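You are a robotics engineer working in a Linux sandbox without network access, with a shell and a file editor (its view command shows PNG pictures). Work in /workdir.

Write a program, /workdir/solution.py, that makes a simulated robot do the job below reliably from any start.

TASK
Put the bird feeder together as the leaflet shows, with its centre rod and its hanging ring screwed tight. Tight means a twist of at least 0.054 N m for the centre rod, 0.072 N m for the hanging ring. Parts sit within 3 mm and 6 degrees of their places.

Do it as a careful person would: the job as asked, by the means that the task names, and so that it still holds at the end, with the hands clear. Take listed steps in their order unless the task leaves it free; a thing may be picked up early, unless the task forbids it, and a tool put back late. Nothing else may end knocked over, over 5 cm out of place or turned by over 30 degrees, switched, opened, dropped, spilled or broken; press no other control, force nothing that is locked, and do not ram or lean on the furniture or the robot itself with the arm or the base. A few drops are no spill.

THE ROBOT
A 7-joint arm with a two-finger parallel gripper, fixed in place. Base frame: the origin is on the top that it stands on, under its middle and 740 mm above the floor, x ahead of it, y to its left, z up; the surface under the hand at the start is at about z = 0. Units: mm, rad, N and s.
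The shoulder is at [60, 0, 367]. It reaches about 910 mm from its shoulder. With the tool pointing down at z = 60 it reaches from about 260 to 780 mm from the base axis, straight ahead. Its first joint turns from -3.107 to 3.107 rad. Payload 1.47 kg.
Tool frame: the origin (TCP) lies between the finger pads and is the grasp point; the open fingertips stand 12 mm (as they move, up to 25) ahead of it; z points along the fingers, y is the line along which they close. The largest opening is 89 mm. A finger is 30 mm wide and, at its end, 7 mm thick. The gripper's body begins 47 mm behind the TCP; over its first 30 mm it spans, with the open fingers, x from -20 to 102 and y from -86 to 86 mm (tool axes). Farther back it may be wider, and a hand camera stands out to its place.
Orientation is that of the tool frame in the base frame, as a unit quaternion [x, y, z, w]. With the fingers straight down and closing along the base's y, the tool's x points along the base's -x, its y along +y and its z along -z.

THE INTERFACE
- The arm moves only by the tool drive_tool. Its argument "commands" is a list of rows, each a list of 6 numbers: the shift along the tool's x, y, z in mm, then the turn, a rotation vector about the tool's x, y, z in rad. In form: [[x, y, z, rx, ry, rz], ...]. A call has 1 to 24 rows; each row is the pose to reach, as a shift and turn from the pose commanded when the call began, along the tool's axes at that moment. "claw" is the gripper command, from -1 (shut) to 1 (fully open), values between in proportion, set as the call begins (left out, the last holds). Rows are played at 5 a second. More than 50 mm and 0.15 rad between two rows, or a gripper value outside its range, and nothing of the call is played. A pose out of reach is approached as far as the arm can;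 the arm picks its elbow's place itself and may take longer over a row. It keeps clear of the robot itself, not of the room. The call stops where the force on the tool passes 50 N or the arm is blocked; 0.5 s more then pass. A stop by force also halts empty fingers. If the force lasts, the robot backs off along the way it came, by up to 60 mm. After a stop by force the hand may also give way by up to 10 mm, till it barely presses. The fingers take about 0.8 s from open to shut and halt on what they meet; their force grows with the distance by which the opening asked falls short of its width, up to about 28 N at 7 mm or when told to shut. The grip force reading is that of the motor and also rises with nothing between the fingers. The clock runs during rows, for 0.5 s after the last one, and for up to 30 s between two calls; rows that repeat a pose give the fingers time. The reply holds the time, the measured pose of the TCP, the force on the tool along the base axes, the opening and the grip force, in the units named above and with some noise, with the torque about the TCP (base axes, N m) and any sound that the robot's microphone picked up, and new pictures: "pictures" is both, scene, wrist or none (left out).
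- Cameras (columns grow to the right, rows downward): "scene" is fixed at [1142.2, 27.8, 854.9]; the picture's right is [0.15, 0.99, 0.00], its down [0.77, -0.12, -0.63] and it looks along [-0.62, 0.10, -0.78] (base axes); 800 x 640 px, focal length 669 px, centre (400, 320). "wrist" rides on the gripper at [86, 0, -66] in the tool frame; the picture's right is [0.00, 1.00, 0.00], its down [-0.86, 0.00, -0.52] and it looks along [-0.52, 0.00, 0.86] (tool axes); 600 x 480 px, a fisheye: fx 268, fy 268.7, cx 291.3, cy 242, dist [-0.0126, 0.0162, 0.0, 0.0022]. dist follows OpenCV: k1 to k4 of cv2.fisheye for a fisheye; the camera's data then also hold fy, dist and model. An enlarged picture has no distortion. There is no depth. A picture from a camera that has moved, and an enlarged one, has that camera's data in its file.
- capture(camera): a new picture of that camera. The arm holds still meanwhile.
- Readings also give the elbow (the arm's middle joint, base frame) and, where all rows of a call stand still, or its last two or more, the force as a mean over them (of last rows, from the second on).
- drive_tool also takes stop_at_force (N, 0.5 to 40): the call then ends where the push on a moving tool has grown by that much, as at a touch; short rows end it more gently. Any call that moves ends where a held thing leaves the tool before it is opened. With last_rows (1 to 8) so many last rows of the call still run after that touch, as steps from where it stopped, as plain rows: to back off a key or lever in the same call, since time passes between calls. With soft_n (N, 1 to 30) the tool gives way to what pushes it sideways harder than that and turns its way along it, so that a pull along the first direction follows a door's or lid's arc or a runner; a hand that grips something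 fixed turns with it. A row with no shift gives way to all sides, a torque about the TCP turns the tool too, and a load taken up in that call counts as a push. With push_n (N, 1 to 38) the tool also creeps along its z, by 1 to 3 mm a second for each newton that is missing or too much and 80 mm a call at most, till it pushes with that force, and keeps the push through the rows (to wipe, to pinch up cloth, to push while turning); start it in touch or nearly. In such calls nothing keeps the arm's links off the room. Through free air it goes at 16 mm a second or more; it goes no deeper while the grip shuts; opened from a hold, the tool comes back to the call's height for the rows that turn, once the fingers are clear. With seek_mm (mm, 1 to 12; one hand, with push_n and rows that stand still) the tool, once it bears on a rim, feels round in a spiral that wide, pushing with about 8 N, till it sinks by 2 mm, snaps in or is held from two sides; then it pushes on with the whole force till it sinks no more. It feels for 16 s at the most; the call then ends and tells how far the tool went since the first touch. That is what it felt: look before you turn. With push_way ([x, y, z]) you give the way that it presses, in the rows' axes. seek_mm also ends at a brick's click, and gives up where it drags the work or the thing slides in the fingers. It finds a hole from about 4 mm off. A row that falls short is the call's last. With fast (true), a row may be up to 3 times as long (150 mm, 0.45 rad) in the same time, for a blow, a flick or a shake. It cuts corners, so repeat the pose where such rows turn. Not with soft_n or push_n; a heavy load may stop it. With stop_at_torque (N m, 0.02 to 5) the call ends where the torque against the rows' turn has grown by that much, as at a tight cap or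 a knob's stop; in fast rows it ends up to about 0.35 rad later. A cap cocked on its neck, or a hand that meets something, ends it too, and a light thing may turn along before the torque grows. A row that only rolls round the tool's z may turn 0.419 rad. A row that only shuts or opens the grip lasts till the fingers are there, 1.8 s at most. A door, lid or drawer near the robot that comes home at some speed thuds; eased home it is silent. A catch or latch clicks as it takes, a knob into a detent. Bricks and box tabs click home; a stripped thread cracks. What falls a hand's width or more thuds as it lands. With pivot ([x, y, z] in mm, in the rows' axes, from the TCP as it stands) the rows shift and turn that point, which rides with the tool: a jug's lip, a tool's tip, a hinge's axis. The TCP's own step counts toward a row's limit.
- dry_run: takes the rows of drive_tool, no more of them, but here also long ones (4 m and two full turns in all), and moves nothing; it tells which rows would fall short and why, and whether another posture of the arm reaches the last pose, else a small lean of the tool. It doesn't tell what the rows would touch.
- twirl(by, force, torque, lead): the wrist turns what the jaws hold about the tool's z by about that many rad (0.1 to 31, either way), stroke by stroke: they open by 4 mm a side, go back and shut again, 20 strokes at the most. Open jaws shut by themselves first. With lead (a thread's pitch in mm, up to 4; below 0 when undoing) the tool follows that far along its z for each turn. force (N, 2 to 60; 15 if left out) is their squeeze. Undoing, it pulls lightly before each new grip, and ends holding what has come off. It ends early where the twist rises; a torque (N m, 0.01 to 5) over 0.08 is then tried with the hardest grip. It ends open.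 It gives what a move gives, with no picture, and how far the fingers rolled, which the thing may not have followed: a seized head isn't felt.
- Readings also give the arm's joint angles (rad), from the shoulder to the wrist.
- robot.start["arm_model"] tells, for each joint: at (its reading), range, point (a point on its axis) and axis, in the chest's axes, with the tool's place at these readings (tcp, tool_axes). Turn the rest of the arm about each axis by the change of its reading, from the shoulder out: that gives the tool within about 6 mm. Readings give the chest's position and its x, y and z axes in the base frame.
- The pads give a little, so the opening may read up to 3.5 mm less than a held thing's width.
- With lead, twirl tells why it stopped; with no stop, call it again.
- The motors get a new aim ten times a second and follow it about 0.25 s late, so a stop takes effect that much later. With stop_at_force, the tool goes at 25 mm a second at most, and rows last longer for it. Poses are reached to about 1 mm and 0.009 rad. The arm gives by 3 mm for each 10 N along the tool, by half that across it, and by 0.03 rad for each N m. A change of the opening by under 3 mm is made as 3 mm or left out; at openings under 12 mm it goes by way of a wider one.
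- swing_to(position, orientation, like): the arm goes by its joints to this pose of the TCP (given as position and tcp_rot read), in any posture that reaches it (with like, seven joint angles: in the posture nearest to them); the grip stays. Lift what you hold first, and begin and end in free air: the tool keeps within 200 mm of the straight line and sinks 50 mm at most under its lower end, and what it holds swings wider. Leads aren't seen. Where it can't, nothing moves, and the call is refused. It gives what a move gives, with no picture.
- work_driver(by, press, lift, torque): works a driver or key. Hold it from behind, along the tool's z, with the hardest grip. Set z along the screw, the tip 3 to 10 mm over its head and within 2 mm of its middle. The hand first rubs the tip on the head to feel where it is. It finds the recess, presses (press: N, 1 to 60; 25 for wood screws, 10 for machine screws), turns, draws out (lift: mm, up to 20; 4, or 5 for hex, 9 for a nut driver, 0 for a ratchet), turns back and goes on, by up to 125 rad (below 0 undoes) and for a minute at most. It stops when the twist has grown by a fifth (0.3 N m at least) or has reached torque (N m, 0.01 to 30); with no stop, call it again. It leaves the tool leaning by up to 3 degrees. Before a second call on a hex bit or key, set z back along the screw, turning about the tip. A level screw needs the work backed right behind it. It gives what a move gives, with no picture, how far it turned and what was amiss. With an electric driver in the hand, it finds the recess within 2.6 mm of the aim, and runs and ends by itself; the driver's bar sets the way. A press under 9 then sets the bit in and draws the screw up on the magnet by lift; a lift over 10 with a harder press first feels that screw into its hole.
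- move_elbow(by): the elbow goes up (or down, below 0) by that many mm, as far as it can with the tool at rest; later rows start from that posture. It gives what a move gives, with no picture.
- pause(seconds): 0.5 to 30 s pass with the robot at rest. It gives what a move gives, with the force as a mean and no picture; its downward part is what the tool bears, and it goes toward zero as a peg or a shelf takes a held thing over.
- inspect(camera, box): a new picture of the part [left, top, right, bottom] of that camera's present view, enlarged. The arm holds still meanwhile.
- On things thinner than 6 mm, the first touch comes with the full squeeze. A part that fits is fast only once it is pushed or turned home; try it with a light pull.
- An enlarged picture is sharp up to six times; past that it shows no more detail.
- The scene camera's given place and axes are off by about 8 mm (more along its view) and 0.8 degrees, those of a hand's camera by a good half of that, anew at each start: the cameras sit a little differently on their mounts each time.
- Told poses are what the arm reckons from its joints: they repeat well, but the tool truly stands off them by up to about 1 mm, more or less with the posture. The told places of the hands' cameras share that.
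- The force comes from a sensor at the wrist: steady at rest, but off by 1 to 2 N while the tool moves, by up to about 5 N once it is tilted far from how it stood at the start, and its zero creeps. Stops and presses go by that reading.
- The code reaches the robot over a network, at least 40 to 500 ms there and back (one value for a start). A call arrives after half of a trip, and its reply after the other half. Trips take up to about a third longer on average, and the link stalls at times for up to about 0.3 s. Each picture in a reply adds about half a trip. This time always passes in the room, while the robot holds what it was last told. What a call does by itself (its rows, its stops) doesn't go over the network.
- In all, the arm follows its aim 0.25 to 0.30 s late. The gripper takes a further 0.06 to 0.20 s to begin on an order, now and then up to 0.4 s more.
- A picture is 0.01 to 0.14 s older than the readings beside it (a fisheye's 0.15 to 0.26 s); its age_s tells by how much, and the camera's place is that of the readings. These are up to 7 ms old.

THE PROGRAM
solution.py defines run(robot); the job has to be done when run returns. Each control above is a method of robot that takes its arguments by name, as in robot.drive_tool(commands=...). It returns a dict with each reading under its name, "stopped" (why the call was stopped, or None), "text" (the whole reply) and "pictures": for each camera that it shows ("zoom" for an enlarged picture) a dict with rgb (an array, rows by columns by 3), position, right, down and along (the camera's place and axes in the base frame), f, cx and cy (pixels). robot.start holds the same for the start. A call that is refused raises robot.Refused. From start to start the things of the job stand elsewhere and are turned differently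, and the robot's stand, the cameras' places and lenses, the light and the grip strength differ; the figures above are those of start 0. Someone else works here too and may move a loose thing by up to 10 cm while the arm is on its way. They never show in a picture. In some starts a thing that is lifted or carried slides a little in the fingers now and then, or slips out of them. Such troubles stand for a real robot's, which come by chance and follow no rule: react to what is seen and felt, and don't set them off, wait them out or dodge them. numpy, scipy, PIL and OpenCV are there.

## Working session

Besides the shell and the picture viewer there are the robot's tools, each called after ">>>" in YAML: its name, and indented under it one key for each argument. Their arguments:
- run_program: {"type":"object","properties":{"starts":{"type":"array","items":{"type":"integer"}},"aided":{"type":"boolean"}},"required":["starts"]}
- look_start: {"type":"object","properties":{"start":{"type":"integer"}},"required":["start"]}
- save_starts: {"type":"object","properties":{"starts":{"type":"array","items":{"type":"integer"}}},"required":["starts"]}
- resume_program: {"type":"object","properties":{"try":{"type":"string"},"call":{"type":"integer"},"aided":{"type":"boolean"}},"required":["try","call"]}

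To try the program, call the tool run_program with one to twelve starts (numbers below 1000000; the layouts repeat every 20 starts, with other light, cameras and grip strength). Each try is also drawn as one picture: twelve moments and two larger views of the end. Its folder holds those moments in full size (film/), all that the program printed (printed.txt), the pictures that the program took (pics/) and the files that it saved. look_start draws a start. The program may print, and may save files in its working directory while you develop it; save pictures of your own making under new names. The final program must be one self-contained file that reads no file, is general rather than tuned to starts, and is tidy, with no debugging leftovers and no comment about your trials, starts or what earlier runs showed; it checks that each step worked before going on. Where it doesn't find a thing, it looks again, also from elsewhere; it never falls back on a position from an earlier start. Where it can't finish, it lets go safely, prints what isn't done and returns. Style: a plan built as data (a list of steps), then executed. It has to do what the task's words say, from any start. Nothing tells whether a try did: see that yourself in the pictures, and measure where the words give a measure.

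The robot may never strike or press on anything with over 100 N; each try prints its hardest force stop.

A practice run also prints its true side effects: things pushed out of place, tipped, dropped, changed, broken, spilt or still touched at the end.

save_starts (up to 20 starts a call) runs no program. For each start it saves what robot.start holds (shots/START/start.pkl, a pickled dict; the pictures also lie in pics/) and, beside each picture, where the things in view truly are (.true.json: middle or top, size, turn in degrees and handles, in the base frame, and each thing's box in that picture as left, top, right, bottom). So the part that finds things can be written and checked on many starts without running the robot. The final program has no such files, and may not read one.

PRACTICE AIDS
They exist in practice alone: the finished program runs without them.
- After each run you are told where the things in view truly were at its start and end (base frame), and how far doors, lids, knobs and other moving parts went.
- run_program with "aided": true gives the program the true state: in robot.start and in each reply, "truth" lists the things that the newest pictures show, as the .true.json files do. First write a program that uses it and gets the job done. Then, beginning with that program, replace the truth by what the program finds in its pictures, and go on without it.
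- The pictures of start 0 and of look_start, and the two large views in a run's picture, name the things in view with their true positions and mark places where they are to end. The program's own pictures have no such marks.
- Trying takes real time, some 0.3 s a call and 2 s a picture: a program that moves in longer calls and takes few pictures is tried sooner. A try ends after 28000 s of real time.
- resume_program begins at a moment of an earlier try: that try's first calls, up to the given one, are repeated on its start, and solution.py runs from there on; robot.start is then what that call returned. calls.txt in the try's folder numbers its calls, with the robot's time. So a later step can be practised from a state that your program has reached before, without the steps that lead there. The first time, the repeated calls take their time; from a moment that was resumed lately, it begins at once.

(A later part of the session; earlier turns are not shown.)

```bash
cd /workdir; cat src/d_arm.py; cat src/f_planner.py
```

```text
# ---------------------------------------------------------------- the arm

LINK_RADIUS = 58.0
LINE, SWING = "line", "swing"
ROUGHLY_KNOWN = {"leaflet": 12.0, "stand": 1.5}
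GUIDES = ("base", "rack", "tray")
FIXED = ("stand", "mast", "room")


class Joints:
    """The arm's model: where its tool and links stand at given joint angles."""

    def __init__(self, start):
        model = start["arm_model"]
        chest = pose(start["chest position"], np.array(start["chest axes"]).T)
        self.points = carry(chest, model["point"])
        self.axes = unit(np.array(model["axis"]) @ chest[:3, :3].T)
        self.tool = chest @ pose(model["tcp"], np.array(model["tool_axes"]).T)
        self.at = np.array(model["at"])
        self.low, self.high = np.array(model["range"]).T + [[0.08], [-0.08]]

    def forward(self, angles):
        """The tool's pose, and a point and the direction of each joint's axis."""
        rotation, shift, points, axes = np.eye(3), np.zeros(3), [], []
        for point, axis, angle in zip(self.points, self.axes, angles - self.at):
            points.append(rotation @ point + shift)
            axes.append(rotation @ axis)
            rotation = rotation @ turn(axis * angle)
            shift = points[-1] - rotation @ point
        return pose(shift, rotation) @ self.tool, np.array(points), np.array(axes)

    def bearing(self, point):
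        return np.arctan2(*(point - self.points[0])[1::-1])

    def wrist_turn(self, tool):
        """About how far the last joint stands from its middle at a tool pose."""
        level = turn(np.cross(tool[:3, 2], -UP)) @ tool[:3, :3]
        return wrap(self.bearing(carry(tool, (0, 0, -200))) - heading(level))

    def solve(self, tool):
        """Joint angles for a tool pose with the elbow and the forearm about upright, or None."""
        angles = np.array([self.bearing(carry(tool, (0, 0, -200))), 0, 0, 2.1, 0, 1.1, self.wrist_turn(tool)])
        upright = np.diag([0, 0, 0.02, 0, 0.012, 0, 0])
        for _ in range(25):
            now, points, axes = self.forward(angles)
            miss = np.r_[(tool - now)[:3, 3] / 300, cv2.Rodrigues(tool[:3, :3] @ now[:3, :3].T)[0][:, 0]]
            slopes = np.r_[np.cross(axes, now[:3, 3] - points).T / 300, axes.T, upright]
            step = np.linalg.solve(slopes.T @ slopes + 1e-4 * np.eye(7), slopes.T @ np.r_[miss, -upright @ angles])
            if norm(miss) < 3e-3 and norm(step) < 0.03:
                return angles
            angles = np.clip(angles + step * min(1.0, 0.5 / norm(step)), self.low, self.high)
        return None

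    def strain(self, angles):
        """How awkward a posture is: near a joint's end, stretched out at elbow or wrist, or twisted."""
        room = np.minimum(angles - self.low, self.high - angles)
        stretch = max(0.75 - angles[3], 0) + max(0.35 - abs(angles[5]), 0)
        return np.maximum(0.45 - room, 0).sum() + stretch + 0.1 * (angles[2] ** 2 + angles[4] ** 2)

    def links(self, angles):
        """Points along the middle of the arm, from the shoulder to the hand; elbow and wrist bulge to one side."""
        tool, points, axes = self.forward(angles)
        chain = [points[1], points[2], points[3], points[3] - 70 * axes[3], points[5] - 170 * axes[4],
                 points[5] - 50 * axes[5], points[5] + 15 * axes[5], carry(tool, (0, 0, -245)), carry(tool, (0, 0, -170))]
        return np.vstack([along(a, b, 30) for a, b in zip(chain, chain[1:])])


def between(start, goal, share):
    """The pose at a share of the straight way from start to goal."""
    return start @ pose(share * carry(inv(start), goal[:3, 3]), share * turn_of(inv(start) @ goal))


def distance(a, b):
    """How unlike two poses are, with a turn counted 100 mm out from its axis."""
    return apart(a, b) + 100 * norm(turn_of(inv(a) @ b))


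def backed(tool, length):
    return tool @ pose((0, 0, -length))


class Arm:
    """Moves the arm, works the fingers and takes pictures. held is the part in the fingers, in the tool's frame."""

    def __init__(self, robot):
        self.robot = robot
        self.joints = Joints(robot.start)
        self.held = self.scene = None
        self.read(robot.start)
        self.mount = inv(self.tool) @ told_pose(robot.start["pictures"]["wrist"])
        self.lens = View(robot.start["pictures"]["wrist"])
        self.tint = self.lens.tint

    def read(self, reply, way=()):
        """Takes in a reply. Rows count from the commanded pose, the aim: it is kept track of along their way."""
        self.tool = pose(reply["position"], Rotation.from_quat(reply["tcp_rot"]).as_matrix())
        if reply["stopped"]:
            way = [between(a, b, share) for a, b in zip(way, way[1:]) for share in np.linspace(0, 1, 21)]
            way = sorted(way, key=lambda at: -distance(at, self.tool))
        close = way and distance(way[-1], self.tool) < 6
        self.aim = between(way[-1], self.tool, 0.15) if close else self.tool
        self.angles = np.array(reply["joint angles"])
        self.opening = reply["finger_gap"]
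        self.force, self.moment = np.array(reply["ft_force"]), np.array(reply["moment"])
        self.stopped = reply["stopped"]
        if self.held and self.opening < 1.2:
            self.held, place = None, self.load.centre
            raise Trouble("the part slipped out of the fingers", place)
        return reply

    @property
    def hand(self):
        return Body(hand_shape(round(self.opening)), self.tool)

    @property
    def load(self):
        """The part in the fingers, where it is now."""
        return Body(self.held.shape, self.tool @ self.held.pose)

    def drive(self, rows, **options):
        rows = [[float(value) for value in row] for row in rows]
        way = [self.aim] + [self.aim @ pose(row[:3], row[3:]) for row in rows]
        return self.read(self.robot.drive_tool(commands=rows, **options), way)

    def line(self, goal, stride=35.0, rest=1, **options):
        """Goes straight to a pose; tells whether it got there without a stop."""
        while True:
            change = inv(self.aim) @ goal
            row = np.r_[change[:3, 3], turn_of(change)]
            count = int(max(norm(row[:3]) / stride, norm(row[3:]) / 0.13)) + 1
            shares = np.minimum(np.arange(1, count + rest + 1) / count, 1)[:24]
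            self.drive(np.outer(shares, row), **options)
            if self.stopped or shares[-1] == 1:
                return not self.stopped

    def path(self, poses, **options):
        changes = [inv(self.aim) @ at for at in poses]
        self.drive([np.r_[change[:3, 3], turn_of(change)] for change in changes], **options)

    def roll(self, angle, position, stride, **options):
        """Turns the tool about its own z at a position close by, and rests."""
        count = int(abs(angle) / stride) + 1
        shares = np.minimum(np.arange(count + 3) / count, 1)
        self.drive([np.r_[carry(inv(self.aim), position), 0, 0, share * angle] for share in shares], **options)

    def rest(self):
        """Lets the arm come to rest, so that its readings hold for a picture."""
        self.drive([np.zeros(6)])

    def swing(self, goal, angles):
        orientation = Rotation.from_matrix(goal[:3, :3]).as_quat()
        self.read(self.robot.swing_to(position=goal[:3, 3].tolist(), orientation=orientation.tolist(), like=angles.tolist()), [goal])

    def fingers(self, opening):
        self.drive([np.zeros(6)] * 2, claw=float(np.clip(2 * opening / WIDEST - 1, -1, 1)))

    def enlarge(self, camera, lens, local, margin):
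        """A camera's picture, enlarged around some points that are given in its own frame."""
        pixels = lens.pixels(local)
        half = np.clip(np.ptp(pixels, axis=0).max() / 2 + margin * lens.focal[0] / norm(local.mean(0)), 30, 190)
        middle = np.clip((pixels.min(0) + pixels.max(0)) / 2, half, lens.size - half)
        box = np.r_[middle - half, middle + half].astype(int).tolist()
        return self.robot.inspect(camera=camera, box=box)["pictures"]["zoom"]

    def view(self, picture):
        """A picture that the hand camera has just taken."""
        return View(picture, self.tool, self.mount, [Body(hand_shape(round(self.opening), False), self.tool)], self.tint)

    def look(self, points, margin):
        """The hand camera's view of some points."""
        return self.view(self.enlarge("wrist", self.lens, carry(inv(self.tool @ self.mount), points), margin))

    def watch(self, points, margin):
        """The fixed camera's view of some points."""
        view = View(self.enlarge("scene", self.scene, carry(inv(self.scene.pose), points), margin), covers=[self.hand])
        view.pose = self.scene.pose
        return view


class Space:
    """What stands on the table, and the ways that keep clear of it."""

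    def __init__(self, arm):
        self.arm, self.joints = arm, arm.joints
        self.things = {name: Body(SHAPES[name], np.eye(4)) for name in ("stand", "mast")}

    def others(self, *names):
        return [body for name, body in self.things.items() if name not in names]

    def bearer(self, point):
        """The name of the base or the tray that lies under a point, if any."""
        low = (point * (1, 1, 0) + 2 * UP)[None]
        return next((name for name in GUIDES if self.things[name].distance(low)[0] < 0), None)

    def floor_at(self, point):
        bearer = self.bearer(point)
        return SHAPES[bearer].floor if bearer else 0.0

    def move(self, guide, place):
        """Notes a new place of the base or a tray, and so of all that stands on it."""
        change = level(place) @ inv(self.things[guide].pose)
        for body in [body for body in self.others("leaflet", *FIXED) if self.bearer(body.centre) == guide]:
            body.pose = change @ body.pose

    def clear(self, body, margin, skip=()):
        """Whether a body keeps a margin from the table and the things, and more from the leaflet."""
        if body.vertices[:, 2].min() < min(margin, 10):
            return False
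        for name, other in self.things.items():
            need = margin + ROUGHLY_KNOWN.get(name, 0)
            if name not in skip and gap_between(body, other, need) < need:
                return False
        return True

    def vacant(self, kind, place, name):
        """Whether no part, the named one aside, is in the way of one of that kind at a pose."""
        body = Body(SHAPES[kind], place)
        return all(gap_between(body, other, 0) > -1.5 and other.distance(carry(place, body.shape.core)).min() > -0.5
                   for other in self.others(name, *GUIDES))

    def links_clear(self, angles, margin):
        links, need = self.joints.links(angles), LINK_RADIUS + margin
        near = [body for body in self.others("stand") if norm(links - body.centre, axis=1).min() < body.shape.radius + need]
        return min([links[:, 2].min()] + [body.distance(links).min() for body in near]) > need

    def hand_clear(self, tool, opening, margin):
        """Whether the hand and its load are clear of everything at a pose."""
        held = self.arm.held
        bodies = [Body(hand_shape(round(opening)), tool)] + ([Body(held.shape, tool @ held.pose)] if held else [])
        return all(self.clear(body, margin) for body in bodies)

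    def free(self, tool, angles, opening, margin):
        return self.links_clear(angles, min(margin, 15)) and self.hand_clear(tool, opening, margin)

    def leg(self, start, angles, goal):
        """How the arm can go from one pose to another: (manner, goal, its angles), or None."""
        ends = self.joints.solve(goal)
        if ends is None:
            return None
        sliding = apart(start, goal) < 270 and norm(turn_of(inv(start) @ goal)) < 0.15
        straight = abs(ends - angles).max() < (1.8 if sliding else 0.7) and (sliding or abs(angles[2]) < 0.35)
        length = max(apart(start, goal), 200 * abs(ends - angles).max())
        for share in np.linspace(0, 1, int(length / 18) + 2)[1:]:
            now = angles + share * (ends - angles)
            tool = between(start, goal, share) if straight else self.joints.forward(now)[0]
            margin = np.clip(0.25 * length * min(share, 1 - share), 3, 12 if straight else 30)
            if not self.free(tool, now, self.arm.opening, margin):
                return None
        return LINE if straight else SWING, goal, ends

    def routes(self, goal):
        """Clear ways to a pose, as lists of legs: the lowest and most direct first."""
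        start, known = self.arm.tool, {}

        def exits(tool):
            lifts = [(h, raised(tool, h)) for h in (0, 50, 110, 180, 260)]
            return lifts + [(h + 30, backed(tool, h)) for h in (70, 150) if tool[2, 2] > -0.98]

        middles = [(0, None)] + [(cost + 150, tool) for cost, tool in self.waypoints(start, goal)]
        ways = itertools.product(enumerate(exits(start)), enumerate(middles), enumerate(exits(goal)))
        for way in sorted(ways, key=lambda way: sum(cost for _, (cost, _) in way)):
            stops = [((k, index), tool) for k, (index, (_, tool)) in enumerate(way) if index] + [("goal", goal)]
            legs, name, tool, angles = [], "start", start, self.arm.angles
            for next_name, next_tool in stops:
                if (name, next_name) not in known:
                    known[name, next_name] = self.leg(tool, angles, next_tool)
                if known[name, next_name] is None:
                    break
                legs.append(known[name, next_name])
                name, (_, tool, angles) = next_name, legs[-1]
            else:
                yield legs

    def waypoints(self, start, goal):
        """Poses high over the middle of the work, with the hand pointing down."""
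        middle = self.things["base"].centre if "base" in self.things else start[:3, 3]
        bearing = self.joints.bearing(middle)
        yaw = bearing - (self.joints.wrist_turn(start) + self.joints.wrist_turn(goal)) / 2
        place = self.joints.points[0][:2] + 420 * np.array([np.cos(bearing), np.sin(bearing)])
        return [(z - 350, pose((*place, z), pointing_down(yaw))) for z in (350, 430, 520)]

    def travel(self, goal):
        """Goes through free air to a pose; where the robot refuses a swing, it tries another way."""
        for refusals in range(4):
            legs = next(itertools.islice(self.routes(goal), 3 * refusals, None), None)
            if legs is None:
                break
            try:
                for manner, tool, angles in legs:
                    self.arm.swing(tool, angles) if manner == SWING else self.arm.line(tool, 45)
                    if self.arm.stopped or apart(self.arm.tool, tool) > 8:
                        raise Trouble(f"the arm stopped on its way: {self.arm.stopped}")
                return
            except self.arm.robot.Refused:
                dbg("swing refused", xyz(tool), angles)
                continue
        raise Trouble("there is no clear way for the arm")

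# ---------------------------------------------------------------- choosing grips and places

HOVER = 62.0
WRIST_LIMIT = 2.6


@dataclass(eq=False)
class Place:
    """Where a part is let go: a pose in the frame of its guide, if any, entered from a height above it.

    It may stop short of that by play. drop tells how far it is meant to slide on down by itself.
    """
    guide: str
    seat: np.ndarray
    entry: float
    play: float = PLAY
    final: bool = False
    drop: float = 0.0

    def short(self, drop):
        return Place(self.guide, raised(self.seat, drop), max(self.entry - drop, 0), drop=drop)


@dataclass
class Move:
    """A way to move a part: its grip, its pose at the start, and its pose at the place in the guide's frame."""
    grip: Grip
    start: np.ndarray
    place: Place
    seat: np.ndarray


class Planner:
    """Chooses grips that are in reach and clear of everything, both where a part is and where it goes."""

    def __init__(self, space):
        self.space, self.joints, self.things = space, space.joints, space.things
        self.failed = []

    def frame(self, place):
        return self.things[place.guide].pose if place.guide else np.eye(4)

    def effort(self, name, part, grip, lift):
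        """The cost of having the hand on a part at a pose, of shifting it by lift, and of leaving it."""
        tool, wide = part @ grip.tool, grip.opening
        if tool[2, 2] > -0.45 or abs(self.joints.wrist_turn(tool)) > WRIST_LIMIT:
            return np.inf
        checks = [(tool, wide, 0.7), (shifted(tool, lift), grip.width, 3), (backed(tool, HOVER), wide, 5), (tool, grip.width, 0.7)]
        checks += [(shifted(tool, length * unit(lift)), grip.width, 2) for length in np.arange(12, norm(lift), 20)]
        checks += [(backed(tool, d), wide, 2) for d in (15, 35)]
        if not all(self.space.clear(Body(hand_shape(round(opening)), at), margin, [name]) for at, opening, margin in checks):
            return np.inf
        postures = [self.joints.solve(at) for at, _, _ in checks[:3]]
        if any(angles is None or not self.space.links_clear(angles, 5) for angles in postures) or np.ptp(postures, axis=0).max() > 0.9:
            return np.inf
        hand = Body(hand_shape(round(wide)), tool)
        room = min(gap_between(hand, other, 6) for other in self.space.others(name, *GUIDES))
        distrust = sum(distance(tool, other) < 20 for other in self.failed)
        return 3 * max(map(self.joints.strain, postures)) + 0.15 * (6 - room) + 2 * distrust

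    def cheapest(self, name, part, grip, lift):
        """The best of the turns that leave the part the same: its cost, and the part's pose so turned."""
        options = [part @ symmetry for symmetry in KINDS[kind_of(name)].symmetries]
        costs = [0.1 * self.joints.wrist_turn(option @ grip.tool) ** 2 for option in options]
        best = np.inf, part
        for k in np.argsort(costs):
            if costs[k] < best[0] - 0.05:
                best = min(best, (costs[k] + self.effort(name, options[k], grip, lift), options[k]), key=score)
        return best

    def lift(self, name):
        """The shift that frees a part from what it stands in: upward, or outward from under the robot's stand."""
        body, way = self.things[name], UP
        if gap_between(Body(body.shape, raised(body.pose, 50)), self.things["stand"], 8) < 8:
            way = unit(body.centre * (1, 1, 0)) + 0.3 * UP
        lifts = [length * way for length in range(15, 190, 10)]
        return next((lift for lift in lifts if self.space.clear(Body(body.shape, shifted(body.pose, lift)), 7, [name])), lifts[1])

    def spots(self, name, tilt, yaws):
        """Free places where a part can rest at a tilt, the easiest to reach first.

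        The table is taken to end with the trays, the leaflet and the robot.
        """
        corners = np.vstack([(0, 0, 0), *(self.things[guide].vertices for guide in ("rack", "tray", "leaflet"))])
        sides = ConvexHull(corners[:, :2]).equations
        points = carry(self.things["base"].pose, plane_grid((450, 450), 18).reshape(-1, 3))
        points = points[(points[:, :2] @ sides[:, :2].T + sides[:, 2]).max(1) < -30]
        for body in self.space.others(name, "rack", "tray"):
            points = points[body.distance(points + 7 * UP) > 25]
        spots = []
        for point in sorted(points, key=lambda point: abs(norm((point - self.joints.points[0])[:2]) - 450)):
            for yaw in yaws:
                body = resting(kind_of(name), tilt, yaw, point + self.space.floor_at(point) * UP)
                if (not any(other == yaw and apart(body.pose, spot.seat) < 60 for other, spot in spots)
                        and self.space.clear(Body(body.shape, raised(body.pose, 7)), 6.5, [name])
                        and self.space.clear(Body(body.shape, raised(body.pose, 11)), 14, [name, "rack", "tray"])):
                    spots.append((yaw, Place(None, body.pose, 2)))
        return [spot for _, spot in spots]

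    def places(self, step, tier):
        """Where a part may go: first its seat, then places to stand it for a new grip, then places to lay it."""
        name, kind = step.name, kind_of(step.name)
        entry, tilts = step.mouth - step.seat[2, 3], rad(KINDS[kind].tilts)
        if tier == 0:
            return [Place("base", raised(step.seat, step.thread), entry - step.thread, step.play, final=True)]
        if tier == 2:
            spots = [spot for tilt in tilts[1:] for spot in self.spots(name, tilt, np.arange(8) * np.pi / 4)]
            return spots + [spot.short(5) for spot in spots]
        if kind not in HOLDERS:
            return self.spots(name, 0, np.arange(0, KINDS[kind].turns[1], np.pi / 4))
        holders = [Place("rack", holder, HOLDER_DEPTH[kind]) for holder in HOLDERS[kind]]
        holders += [Place("base", later.seat, entry, step.play) for later in PLAN[PLAN.index(step) + 1:] if kind_of(later.name) == kind]
        holders = [place for place in holders if self.space.vacant(kind, self.frame(place) @ place.seat, name)]
        return [place.short(8) for place in self.places(step, 0) + holders] if kind == "perch" else holders

    def choose(self, step, in_hand=None, direct=True):
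        """The first move of the shortest chain that takes a part to its seat, or None.

        in_hand is the grip if the part is held already. Unless direct, the seat is not the first stop.
        """
        name, grips = step.name, sorted(KINDS[kind_of(step.name)].grips, key=lambda grip: grip.cost)
        places, lift = functools.cache(functools.partial(self.places, step)), None if in_hand else self.lift(name)

        @functools.cache
        def hold(place, grip, taking=True):
            if place:
                part = raised(self.frame(place) @ place.seat, -taking * place.drop)
                return self.cheapest(name, part, grip, (place.entry + taking * place.drop + 20) * UP)
            return (0, None) if in_hand else self.cheapest(name, self.things[name].pose, grip, lift)

        def link(origin, place, usable):
            best = np.inf, None
            for grip in usable:
                if grip.cost < best[0] and grip.cost + hold(origin, grip)[0] < best[0]:
                    (taking, start), (leaving, seat) = hold(origin, grip), hold(place, grip, False)
                    if grip.cost + taking + leaving < best[0]:
                        best = grip.cost + taking + leaving, Move(grip, start, place, inv(self.frame(place)) @ seat)
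            return best[1]

        def onward(origin, tiers, usable):
            for tier in tiers:
                for place in places(tier):
                    move = link(origin, place, usable)
                    if move and (tier == 0 or onward(place, range(tier), grips)):
                        return move
            return None

        return onward(None, range(0 if direct else 1, 3), [in_hand] if in_hand else grips)
```

```bash
cd /workdir/runs; grep -l "slipped" 02[02]_*/dbg.log; for f in $(grep -l "slipped" 02[02]_*/dbg.log); do echo "== $f"; grep -B9 -A14 "slipped" $f | cut -c1-190; done
```

```text
020_start5/dbg.log
022_start10/dbg.log
022_start19/dbg.log
== 020_start5/dbg.log
#283 p69 side view 0.91 [1.48 0.13 0.34] [-3.88 -4.12 -0.3 ]
#283 p69 load 0.87 [ 0.02  1.05 -0.36] [0.16 0.09 0.07] ['0.80/145', '0.96/112']
#287 p69 lower [ 0.8  -0.36 -1.59] [-0.4 -0.1  0. ]
#292 p71 follow base 0.93 [ 0.01 -0.05  0.26  0.08]
#292 p71 above pane 2 1.00 [ 1.01 -1.11 -0.43] 1.00 2.2
#292 p71 !! == pane 2 call 292 real 1083
#292 p71 plan pane 3 final grip 6 [669.79 364.09  94.8   44.87]
#295 p72 confirm pane 3 0.89 [-0.21  0.01  0.01  0.66]
#298 p72 gap 2.8 [ 0.2 -0.1 -0.5]
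#299 p72 !! pane 3: the part slipped out of the fingers
#305 p74 follow rack 0.72 [-0.18 -0.43  0.75  0.04]
#305 p74 above pane 3 0.00 [0. 0. 0.] 0.00 2.0
#305 p74 spot pane 3 0.52 [571.12 383.42  11.76  44.7   10.66]
#314 p77 study pane 3 0.16 [570.21 383.4    0.    44.04   0.  ] [570.21 383.4   40.  ]
#314 p77 study pane 3 0.55 [ 568.42  379.82    6.54 -135.07   23.77] [556.96 391.17  43.14]
#314 p77 study pane 3 0.18 [568.95 391.92   0.    62.74   0.  ] [568.95 391.92  40.  ]
#314 p77 study pane 3 0.31 [562.52 381.3   19.85  28.51   9.  ] [568.66 380.04  59.35]
#314 p77 study pane 3 0.16 [ 570.23  383.37    0.   -136.01    0.  ] [570.23 383.37  40.  ]
#314 p77 study pane 3 0.16 [570.17 383.39   0.    44.07   0.  ] [570.17 383.39  40.  ]
#314 p77 study pane 3 0.17 [570.2  383.39   0.    44.01   0.  ] [570.2  383.39  40.  ]
#314 p77 !! pane 3: the part is not where it was seen
#320 p79 follow rack 0.73 [-0.45  0.04  0.85 -0.08]
#320 p79 above pane 3 0.00 [0. 0. 0.] 0.00 2.0
#320 p79 spot pane 3 0.76 [673.32 376.83   4.    45.19   0.  ]
== 022_start10/dbg.log
#470 p115 plan washer final grip 3 [ 827.7  -148.48   32.97   -5.51]
#474 p116 confirm washer 0.90 [1.45 0.55 0.06 0.  ]
#477 p116 gap 30.4 [ 1.6 -0.2 -0.3]
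#478 p116 !! washer: the part catches on something
#482 p118 follow base 0.75 [-0.44  0.11  0.58 -0.14]
#483 p119 side view 0.81 [-0.56  0.8   2.67] [-0.03 -0.02 -6.62]
#483 p119 merits [[-47.0, -9.0], [-20.0, -11.0], [-46.0, -6.0], [-53.0, -7.0], [-53.0, -12.0], [-51.0, -7.0], [-66.0, -17.0], [-61.0, -11.0], [-62.0, -26.0]] [12.6  0.7  2.7  3.4  6.2  7.8 1
#483 p119 merits [[-47.0, -9.0], [-27.0, -5.0], [-48.0, -6.0], [-53.0, -7.0], [-53.0, -12.0], [-51.0, -7.0], [-66.0, -17.0], [-61.0, -11.0], [-62.0, -26.0]] [16.6 16.7  2.7  3.4  6.2  7.8 10
#483 p119 load 0.35 [10.04 -3.59 -0.33] [24.24 14.12  8.35] ['0.33/218', '0.44/44']
#484 p119 !! washer: the part slipped out of the fingers
#490 p121 follow base 0.74 [-0.19 -0.11  0.57  0.24]
#490 p121 above washer 0.25 [0.41 0.1  0.39] 0.28 1.8
#490 p121 spot washer 0.18 [648.55   0.46   5.41  -4.6   21.16]
#496 p123 follow base 0.77 [-0.11  0.03  0.43  0.08]
#496 p123 above washer 0.25 [0.25 0.03 0.11] 0.27 3.5
#496 p123 spot washer 0.37 [666.37   4.53  -1.65  -9.01  46.03]
#502 p125 follow tray 0.71 [-0.03 -0.08 -0.08 -0.06]
#502 p125 above washer 0.00 [0. 0. 0.] 0.00 2.0
#502 p125 spot washer 0.75 [ 830.83 -148.24    4.    -16.64    0.  ]
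#502 p125 plan washer final grip 3 [ 830.16 -148.04   32.97  -16.64]
#506 p126 confirm washer 0.92 [0.25 0.08 0.02 0.  ]
#509 p126 gap 29.1 [ 1.7 -0.1  0.3]
#514 p128 follow base 0.76 [ 0.06 -0.32  0.77 -0.31]
#515 p129 side view 0.82 [-0.18  0.99  2.87] [-0.36  0.39 -6.78]
== 022_start19/dbg.log
#471 p112 !! == roof call 471 real 1819
#471 p112 plan washer final grip 3 [ 818.83 -228.81   32.97  -19.96]
#475 p113 confirm washer 0.90 [-0.2  -0.94  0.08  0.  ]
#478 p113 gap 28.9 [ 0.7 -0.1  0.7]
#483 p115 follow base 0.72 [-0.15  0.43  0.09  0.06]
#484 p116 side view 0.81 [ 0.57  0.15 -0.56] [-5.17 -1.48 -2.8 ]
#484 p116 merits [[-46.0, -11.0], [-34.0, 1.0], [-47.0, -10.0], [-47.0, -16.0], [-55.0, -12.0], [-49.0, -16.0], [-57.0, -15.0], [-61.0, -11.0], [-63.0, -26.0]] [13.1  1.2  5.3  3.9  8.2  7. 
#484 p116 merits [[-46.0, -11.0], [-20.0, -2.0], [-41.0, -10.0], [-47.0, -16.0], [-55.0, -12.0], [-49.0, -16.0], [-57.0, -15.0], [-61.0, -11.0], [-63.0, -26.0]] [26.1 18.9  5.3  3.9  8.2  7.
#484 p116 load 0.37 [ -0.93 -11.12  -0.46] [16.81 20.32 53.65] ['0.36/214', '0.32/18']
#485 p116 !! washer: the part slipped out of the fingers
#491 p118 follow base 0.65 [-0.16 -0.58  0.07  0.09]
#491 p118 above washer 0.29 [-0.59 -0.17 -0.91] 0.27 2.3
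#491 p118 spot washer 0.33 [688.57 -36.58  -0.78  16.29  39.88]
#497 p120 follow base 0.68 [ 0.25  0.16 -0.2  -0.05]
#497 p120 above washer 0.29 [-0.11  0.23 -0.45] 0.27 -0.1
#497 p120 spot washer 0.31 [683.3  -37.17  -1.28 -20.81  22.93]
#503 p122 follow tray 0.65 [-0.61 -0.53  0.89  0.08]
#503 p122 above washer 0.00 [0. 0. 0.] 0.00 2.0
#503 p122 spot washer 0.69 [ 818.23 -230.24    4.      5.43    0.  ]
#503 p122 plan washer final grip 3 [ 817.54 -230.12   32.97   -9.57]
#507 p123 confirm washer 0.89 [ 1.22 -0.14  0.08  0.  ]
#510 p123 gap 29.9 [ 0.1 -0.1 -0.3]
#515 p125 follow base 0.73 [-0.16  0.24  0.27 -0.01]
#516 p126 side view 0.81 [ 0.51  0.43 -0.46] [-5.32 -1.12 -2.52]
```

```bash
cd /workdir; cat src/b_shapes.py
```

```text
# ---------------------------------------------------------------- the things
# A part's frame lies in the middle of its foot, with z up as it stands in the feeder.

TRAY_FLOOR, TRAY_RIM = 4.0, 11.0
SOCKET, SOCKET_TOP, BASE_FLOOR = 40.0, 26.0, 8.0
LEDGE, LEDGE_TOP, PIN = 83.0, 22.0, 28.0
STUD_TOP, ROD_FOOT, ROD_TOP = 24.0, 14.0, 174.0
WIDEST = 89.0
PLAY = 2.3


def base_shape():
    shape = Shape(floor=BASE_FLOOR)
    shape.block((-73, -73, 0), (73, 73, BASE_FLOOR), seen=False)
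    for side in map(spin, QUARTERS):
        shape.block((72, -73, 0), (75, 73, 26), side, seen=False)
        shape.block((74, -38, 0), (91, 38, LEDGE_TOP), side)
        shape.block((SOCKET - 11.3, SOCKET - 11.3, BASE_FLOOR - 1), (SOCKET + 11.3, SOCKET + 11.3, SOCKET_TOP), side)
        shape.square((SOCKET - 9.3,) * 2, (SOCKET + 9.3,) * 2, SOCKET_TOP, side)
        for y in (-PIN, PIN):
            shape.circle(carry(side, (LEDGE, y, LEDGE_TOP)), 3.4)
    shape.round((0, 0, BASE_FLOOR), (0, 0, ROD_FOOT), 5, rims=(False, True))
    shape.round((0, 0, ROD_FOOT), (0, 0, STUD_TOP - 1), 3, rims=(False, False))
    shape.circle((0, 0, STUD_TOP), 2)
    return shape


def rod_shape():
    shape = Shape()
    shape.round((0, 0, 0), (0, 0, 147), 5)
    shape.round((0, 0, 149), (0, 0, 159), 3, rims=(True, False))
    shape.circle((0, 0, 160), 2.0)
    return shape


def funnel_shape(radius, brim, neck, shoulder, top):
    shape = Shape()
    shape.round((0, 0, 0), (0, 0, brim), radius, rims=(True, False))
    shape.round((0, 0, brim), (0, 0, shoulder), radius, neck)
    shape.round((0, 0, shoulder), (0, 0, top), neck, rims=(False, True))
    shape.circle((0, 0, top), 5.6)
    return shape


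def post_shape():
    shape = Shape()
    shape.block((-4.2, -4.2, 0), (4.2, 4.2, 100), seen=False)
    for side in map(spin, QUARTERS):
        shape.block((2.2, 2.2, 0), (7.9, 7.9, 100), side, seen=False)
        path = carry(side, [(7.9, 2.2, 0), (7.9, 7.9, 0), (2.2, 7.9, 0)])
        shape.lines += [(point, point + 100 * UP) for point in path]
        shape.lines += [(path[k] + z * UP, path[k + 1] + z * UP) for k in (0, 1) for z in (0, 100)]
        for z in (0, 100):
            notch = carry(side, [(7.9, 2.2, z), (4.2, 2.2, z), (4.2, -2.2, z), (7.9, -2.2, z)])
            shape.lines += list(zip(notch, notch[1:]))
    return shape


def pane_shape():
    shape = Shape(clear=True)
    shape.block((-35.5, -1.5, 0), (35.5, 1.5, 80))
    return shape


def perch_shape():
    shape = Shape()
    shape.round((-43, 0, 36), (43, 0, 36), 6, rims=(False, False))
    for side in (-1, 1):
        shape.circle((side * 44, 0, 36), 5, (1, 0, 0))
        shape.round((side * PIN, 0, 0), (side * PIN, 0, 31), 3, rims=(True, False))
    return shape


def frame_shape():
    shape = Shape()
    shape.block((-52.3, -52.3, 0), (52.3, 52.3, 11.5))
    shape.round((0, 0, 11.5), (0, 0, 23), 10.7, rims=(False, True))
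    shape.circle((0, 0, 23), 5.6)
    for side in map(spin, QUARTERS):
        shape.square((5, 5), (32.6, 32.6), 11.5, side)
    return shape


def washer_shape():
    shape = Shape()
    shape.round((0, 0, 0), (0, 0, 7), 15.45)
    shape.circle((0, 0, 7), 6.3)
    return shape


def ring_shape():
    shape = Shape()
    shape.round((0, 0, 0), (0, 0, 13), 11.9)
    shape.round((0, 0, 13), (0, 0, 16), 11.9, 8.8, rims=(False, True))
    loop = (0, 0, 28) + 13.1 * around((0, 1, 0), 14)
    for a, b in zip(loop, np.roll(loop, 1, 0)):
        shape.round(a, b, 2.8, rims=(False, False))
    return shape


def tray_shape(low, high):
    shape = Shape(floor=TRAY_FLOOR)
    (x0, y0), (x1, y1) = low, high
    shape.block((x0, y0, 0), (x1, y1, TRAY_FLOOR), seen=False)
    for a, b in (((x0, y0), (x1, y0 + 4)), ((x0, y1 - 4), (x1, y1)), ((x0, y0), (x0 + 4, y1)), ((x1 - 4, y0), (x1, y1))):
        shape.block((*a, 0), (*b, TRAY_RIM), seen=False)
    for x in (x0, x1):
        shape.lines.append((np.array([x, y0 + 12, TRAY_RIM]), np.array([x, y1 - 12, TRAY_RIM])))
    for y in (y0, y1):
        shape.lines.append((np.array([x0 + 12, y, TRAY_RIM]), np.array([x1 - 12, y, TRAY_RIM])))
    return shape


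HOLDERS = {
    "rod": [pose((193.5, 0, TRAY_FLOOR))],
    "post": [pose((48 * k, 0, TRAY_FLOOR)) for k in range(4)],
    "pane": [pose((167.6, 73.6 + 47 * k, TRAY_FLOOR)) for k in range(4)],
    "perch": [pose((29.9, 73.6 + 47 * k, TRAY_FLOOR)) for k in range(4)],
}
HOLDER_DEPTH = {"rod": 25.0, "post": 12.0, "pane": 14.0, "perch": 14.0}


def rack_shape():
    """The tray with the holders; its frame lies in the first post's holder."""
    shape = tray_shape((-31.2, -49.7), (225.8, 246))
    for kind, half in (("post", (11, 11)), ("pane", (39, 5)), ("perch", (37.9, 7.8))):
        for holder in HOLDERS[kind]:
            shape.block((-half[0], -half[1], -1), (*half, HOLDER_DEPTH[kind]), holder)
    foot = HOLDERS["rod"][0][:3, 3]
    shape.round(foot, foot + HOLDER_DEPTH["rod"] * UP, 8.7)
    return shape


def leaflet_shape():
    """The standing leaflet; its frame lies in the middle of its lower edge."""
    shape = Shape()
    foot, top, back = (np.array([[-208.0, y, z], [208.0, y, z]]) for y, z in ((0, 0), (140, 267), (200, 0)))
    shape.lump(np.r_[foot, top, top + (0, 4, 0), back])
    shape.lines += [(foot[0], foot[1]), (foot[0], top[0]), (foot[1], top[1]), (top[0], top[1])]
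    sheet = pose((0, -1, 0), (np.arctan2(267, 140), 0, 0))
    shape.square((-186, 196), (-110, 240), 0, sheet)
    shape.square((122, 19), (182, 79), 0, sheet)
    return shape


def stand_shape():
    """The robot's own stand and column, in the base frame."""
    shape = Shape()
    shape.block((-155, -131, 68), (137.5, 217, 101.5), seen=False)
    shape.round((0, 0, 0), (0, 0, 68), 113, rims=(False, False))
    shape.round((60, 0, 102), (60, 0, 420), 60, rims=(False, False))
    return shape


def mast_shape():
    shape = Shape()
    shape.round((-108, 172, 102), (-108, 172, 1000), 30)
    return shape


def room_shape():
    """The room behind the table, where furniture may stand; in the rack's frame."""
    shape = Shape()
    shape.block((-1000, 670, 0), (-80, 1200, 1000), seen=False)
    return shape


def fingertip(opening):
    """How far the fingertips stand ahead of the TCP: they swing on links."""
    return np.sqrt(55.0 ** 2 - (opening / 2 - 9) ** 2) - 30.0


@functools.lru_cache(None)
def hand_shape(opening, camera=True):
    shape = Shape()
    tip, inner = fingertip(opening), opening / 2
    for side in (spin(0), spin(np.pi)):
        rim = [(x * sign, z) for sign in (-1, 1) for x, z in ((15.5, tip - 39), (15.5, tip - 3), (12.5, tip))]
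        shape.lump(carry(side, [(x, y, z) for x, z in rim for y in (inner, inner + 7)]))
        shape.block((-8.5, inner + 6, tip - 42), (8.5, inner + 13.5, tip - 8), side, seen=False)
        links = [(inner + 6, tip - 40), (inner + 20, tip - 40), (min(inner + 52, 87), tip - 62),
                 (min(inner + 52, 87), tip - 82), (45, -85), (12, -46)]
        shape.lump(carry(side, [(x, y, z) for y, z in links for x in (-14, 14)]))
    shape.lump(np.r_[corners((-25, -51, -47), (25, 51, -46)), corners((-37, -51, -150), (37, 51, -149))])
    shape.block((-57, -16, -120), (-30, 16, -78), seen=False)
    if camera:
        shape.lump([(x, y, z) for x, z in ((30, -128), (30, -110), (85, -95), (80, -86)) for y in (-6, 6)])
        shape.lump([(x, y, z) for x, z in ((73, -76), (95, -64), (108, -86), (86, -99)) for y in (-14, 14)])
    return shape


SHAPES = {
    "base": base_shape(), "rod": rod_shape(), "cone": funnel_shape(27, 2.5, 9.5, 20.5, 34), "post": post_shape(),
    "pane": pane_shape(), "perch": perch_shape(), "frame": frame_shape(), "roof": funnel_shape(77.8, 2, 12.8, 22, 40),
    "washer": washer_shape(), "ring": ring_shape(), "rack": rack_shape(), "tray": tray_shape((-128.5, -148.5), (128.5, 148.5)),
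    "leaflet": leaflet_shape(), "stand": stand_shape(), "mast": mast_shape(), "room": room_shape(),
}


# Red and blue against green, and the brightness, as logarithms counted from the table's: usual values and spread.
COLOURS = {
    "frame": ((-0.32, -0.33, -0.45), (0.13, 0.13, 0.5)),
    "cone": ((0.26, -1.0, -0.1), (0.1, 0.3, 0.6)), "ring": ((0.34, -0.95, -0.45), (0.12, 0.35, 0.6)),
    "post": ((0.43, -0.39, -0.55), (0.09, 0.1, 0.45)), "roof": ((0.67, -0.63, -0.5), (0.15, 0.16, 0.7)),
    "perch": ((0.26, -0.37, -0.1), (0.06, 0.08, 0.4)), "washer": ((0.07, -0.02, -1.05), (0.1, 0.13, 0.3)),
    "rod": ((0.08, -0.12, -0.3), (0.13, 0.18, 0.5)), "pane": ((0, -0.04, -0.05), (0.06, 0.09, 0.35)),
}


# ---------------------------------------------------------------- grips and the plan

@dataclass(eq=False)
class Grip:
    """The tool's pose and the point between the pads, in the part's frame; and the part's width there."""
    tool: np.ndarray
    point: tuple
    width: float
    cost: float = 0.0

    @property
    def opening(self):
        return min(self.width + 10, WIDEST)


def grips(point, width, yaws=(0,), pitches=(0,), rolls=(0,), pad=(0, 6), aside=0.0, cost=0.0):
    """Grips that put a point of the part on a point of the pads; angles in degrees.

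    pad tells how far that point lies toward the pads' low corner, and behind their tips.
    aside moves the grip toward the side that the hand leans to.
    """
    made = []
    for yaw, pitch, roll in itertools.product(yaws, pitches, rolls):
        axes = pointing_down(*rad([yaw, pitch, roll]))
        place = np.array(point) - axes @ (-pad[0] * np.sign(pitch), 0, fingertip(width) - pad[1])
        tool = pose(place - aside * unit(axes[:, 2] * (1, 1, 0)), axes)
        made.append(Grip(tool, point, width, cost + (abs(pitch) + abs(roll)) / 30 + 0.1 * (pitch < 0)))
    return made


def either(*angles):
    return [sign * angle for angle in angles for sign in (1, -1)]


@dataclass
class Kind:
    """How a kind of part is handled: the turns that leave it the same, its tilts at rest, its grips.

    The first grip of a part that is screwed lies along its axis. A part that is the same
    upside down has its length given. On a soft part the fingers close only as far as shut.
    """
    turns: list
    tilts: tuple
    grips: list
    length: float = 0.0
    shut: float = 0.0

    def symmetries(self):
        ends = [np.eye(4), pose(self.length * UP, (np.pi, 0, 0))] if self.length else [np.eye(4)]
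        return [end @ spin(angle) for end in ends for angle in self.turns]


ANY_TURN = list(np.arange(24) * np.pi / 12)
LEANING = either(15, 25, 33, 40, 48)
KINDS = {
    "rod": Kind(ANY_TURN, (0, 90), [
        *grips((0, 0, 135), 10, pad=(0, 12)),
        *grips((0, 0, 132), 10, pitches=LEANING, pad=(0, 11)),
        *grips((0, 0, 105), 10, pitches=either(45, 60), pad=(-11, 4)),
        *grips((0, 0, 80), 10, pitches=either(90), pad=(0, 3.5))]),
    "cone": Kind(ANY_TURN, (0, 119), [
        *grips((0, 0, 28), 19, pitches=(0, *either(15, 28, 38, 44, 52, 58)), pad=(7.5, 4)),
        *grips((0, 0, 28), 19, pitches=either(75, 90), pad=(8.5, 4))]),
    "post": Kind(QUARTERS, (0, 90), [
        *grips((0, 0, 90), 15.8, pad=(0, 10)),
        *grips((0, 0, 88), 15.8, pitches=LEANING, pad=(6, 8)),
        *grips((0, 0, 72), 15.8, pitches=either(40, 50, 60), pad=(-11, 6)),
        *grips((0, 0, 50), 15.8, pitches=either(90), pad=(0, 5))], length=100),
    "pane": Kind([0, np.pi], (0, 90), [
        *grips((0, 0, 72), 3, pitches=either(33, 40, 48), pad=(4, 7)),
        *grips((0, 0, 73), 3, pitches=either(20, 26, 33), pad=(4, 7), aside=10, cost=0.5),
        *grips((0, 0, 74), 3, pitches=either(15), pad=(4, 6), aside=14, cost=1.2),
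        *grips((0, 0, 58), 71, yaws=(90,), pitches=either(45, 55), pad=(-13.7, 2)),
        *grips((0, 0, 40), 71, yaws=(90,), pitches=either(90), pad=(0, 0.6))], length=80),
    "perch": Kind([0, np.pi], (0, 85), [
        *grips((0, 0, 36), 12, pitches=(0, *either(15, 30)), rolls=(0, *either(14, 20, 26)), pad=(6, 8)),
        *grips((PIN, 0, 21.5), 6, yaws=either(90), pitches=either(45), pad=(-12.2, 3.3)),
        *grips((0, 0, 36), 12, rolls=either(75, 85, 95, 105), pad=(0, 4.5)),
        *grips((PIN, 0, 13), 6, yaws=either(90), pitches=either(85, 95, 105), pad=(0, 2.5), cost=0.5)]),
    "frame": Kind(QUARTERS, (0,), grips((0, 0, 18), 21.4, yaws=range(0, 90, 15), pitches=(0, *LEANING), pad=(10.5, 4.2))),
    "roof": Kind(ANY_TURN, (0,), grips((0, 0, 31), 25.6, pitches=(0, *LEANING), pad=(8, 5))),
    "washer": Kind(ANY_TURN, (0,), grips((0, 0, 5), 30.9, pitches=(0, *LEANING), pad=(9.5, 2.6)), length=7, shut=29),
    "ring": Kind([0, np.pi], (0, 108), [
        *grips((0, 0, 30), 5.6, pad=(0, 11)),
        *grips((0, 0, 31), 5.6, pitches=LEANING, pad=(4, 8)),
        *grips((0, 0, 8), 23.8, yaws=either(0, 15), pitches=(0, *LEANING), pad=(10, 4), cost=1),
        *grips((0, 0, 28), 31.8, yaws=(90,), pitches=(0, *LEANING), pad=(4, 6), cost=1),
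        *grips((0, 0, 28), 31.8, yaws=(90,), pitches=either(52, 60), pad=(-11.5, 3.5), cost=1),
        *grips((0, 0, 28), 31.8, yaws=(90,), pitches=either(100), pad=(0, 3.5))]),
}


@dataclass(eq=False)
class Step:
    """A part goes to its seat in the base's frame, down through a mouth at that height.

    From as high as play over its seat, it slides home by itself. The last mm of the way,
    as many as thread says, are screwed; twist is the least that counts as tight.
    """
    name: str
    seat: np.ndarray
    mouth: float
    play: float = PLAY
    thread: float = 0.0
    twist: float = 0.0


def on_each_side(kind, seat, mouth, play):
    return [Step(f"{kind} {k}", spin(QUARTERS[side]) @ seat, mouth, play) for k, side in enumerate((0, 2, 1, 3), 1)]


PLAN = [
    Step("rod 1", pose((0, 0, ROD_FOOT)), STUD_TOP, thread=4, twist=0.054),
    Step("cone", pose((0, 0, BASE_FLOOR)), ROD_TOP, play=14),
    *on_each_side("post", pose((SOCKET, SOCKET, BASE_FLOOR)), SOCKET_TOP, play=6),
    *on_each_side("pane", pose((0, SOCKET, SOCKET_TOP)), BASE_FLOOR + 100, play=14),
    *on_each_side("perch", pose((0, LEDGE, 8)), LEDGE_TOP, play=5),
    Step("frame", pose((0, 0, 101)), ROD_TOP, play=3),
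    Step("roof", pose((0, 0, 116)), ROD_TOP, play=8),
    Step("washer", pose((0, 0, 156)), ROD_TOP, play=5),
    Step("ring", pose((0, 0, 163)), ROD_TOP, thread=7, twist=0.072),
]
```

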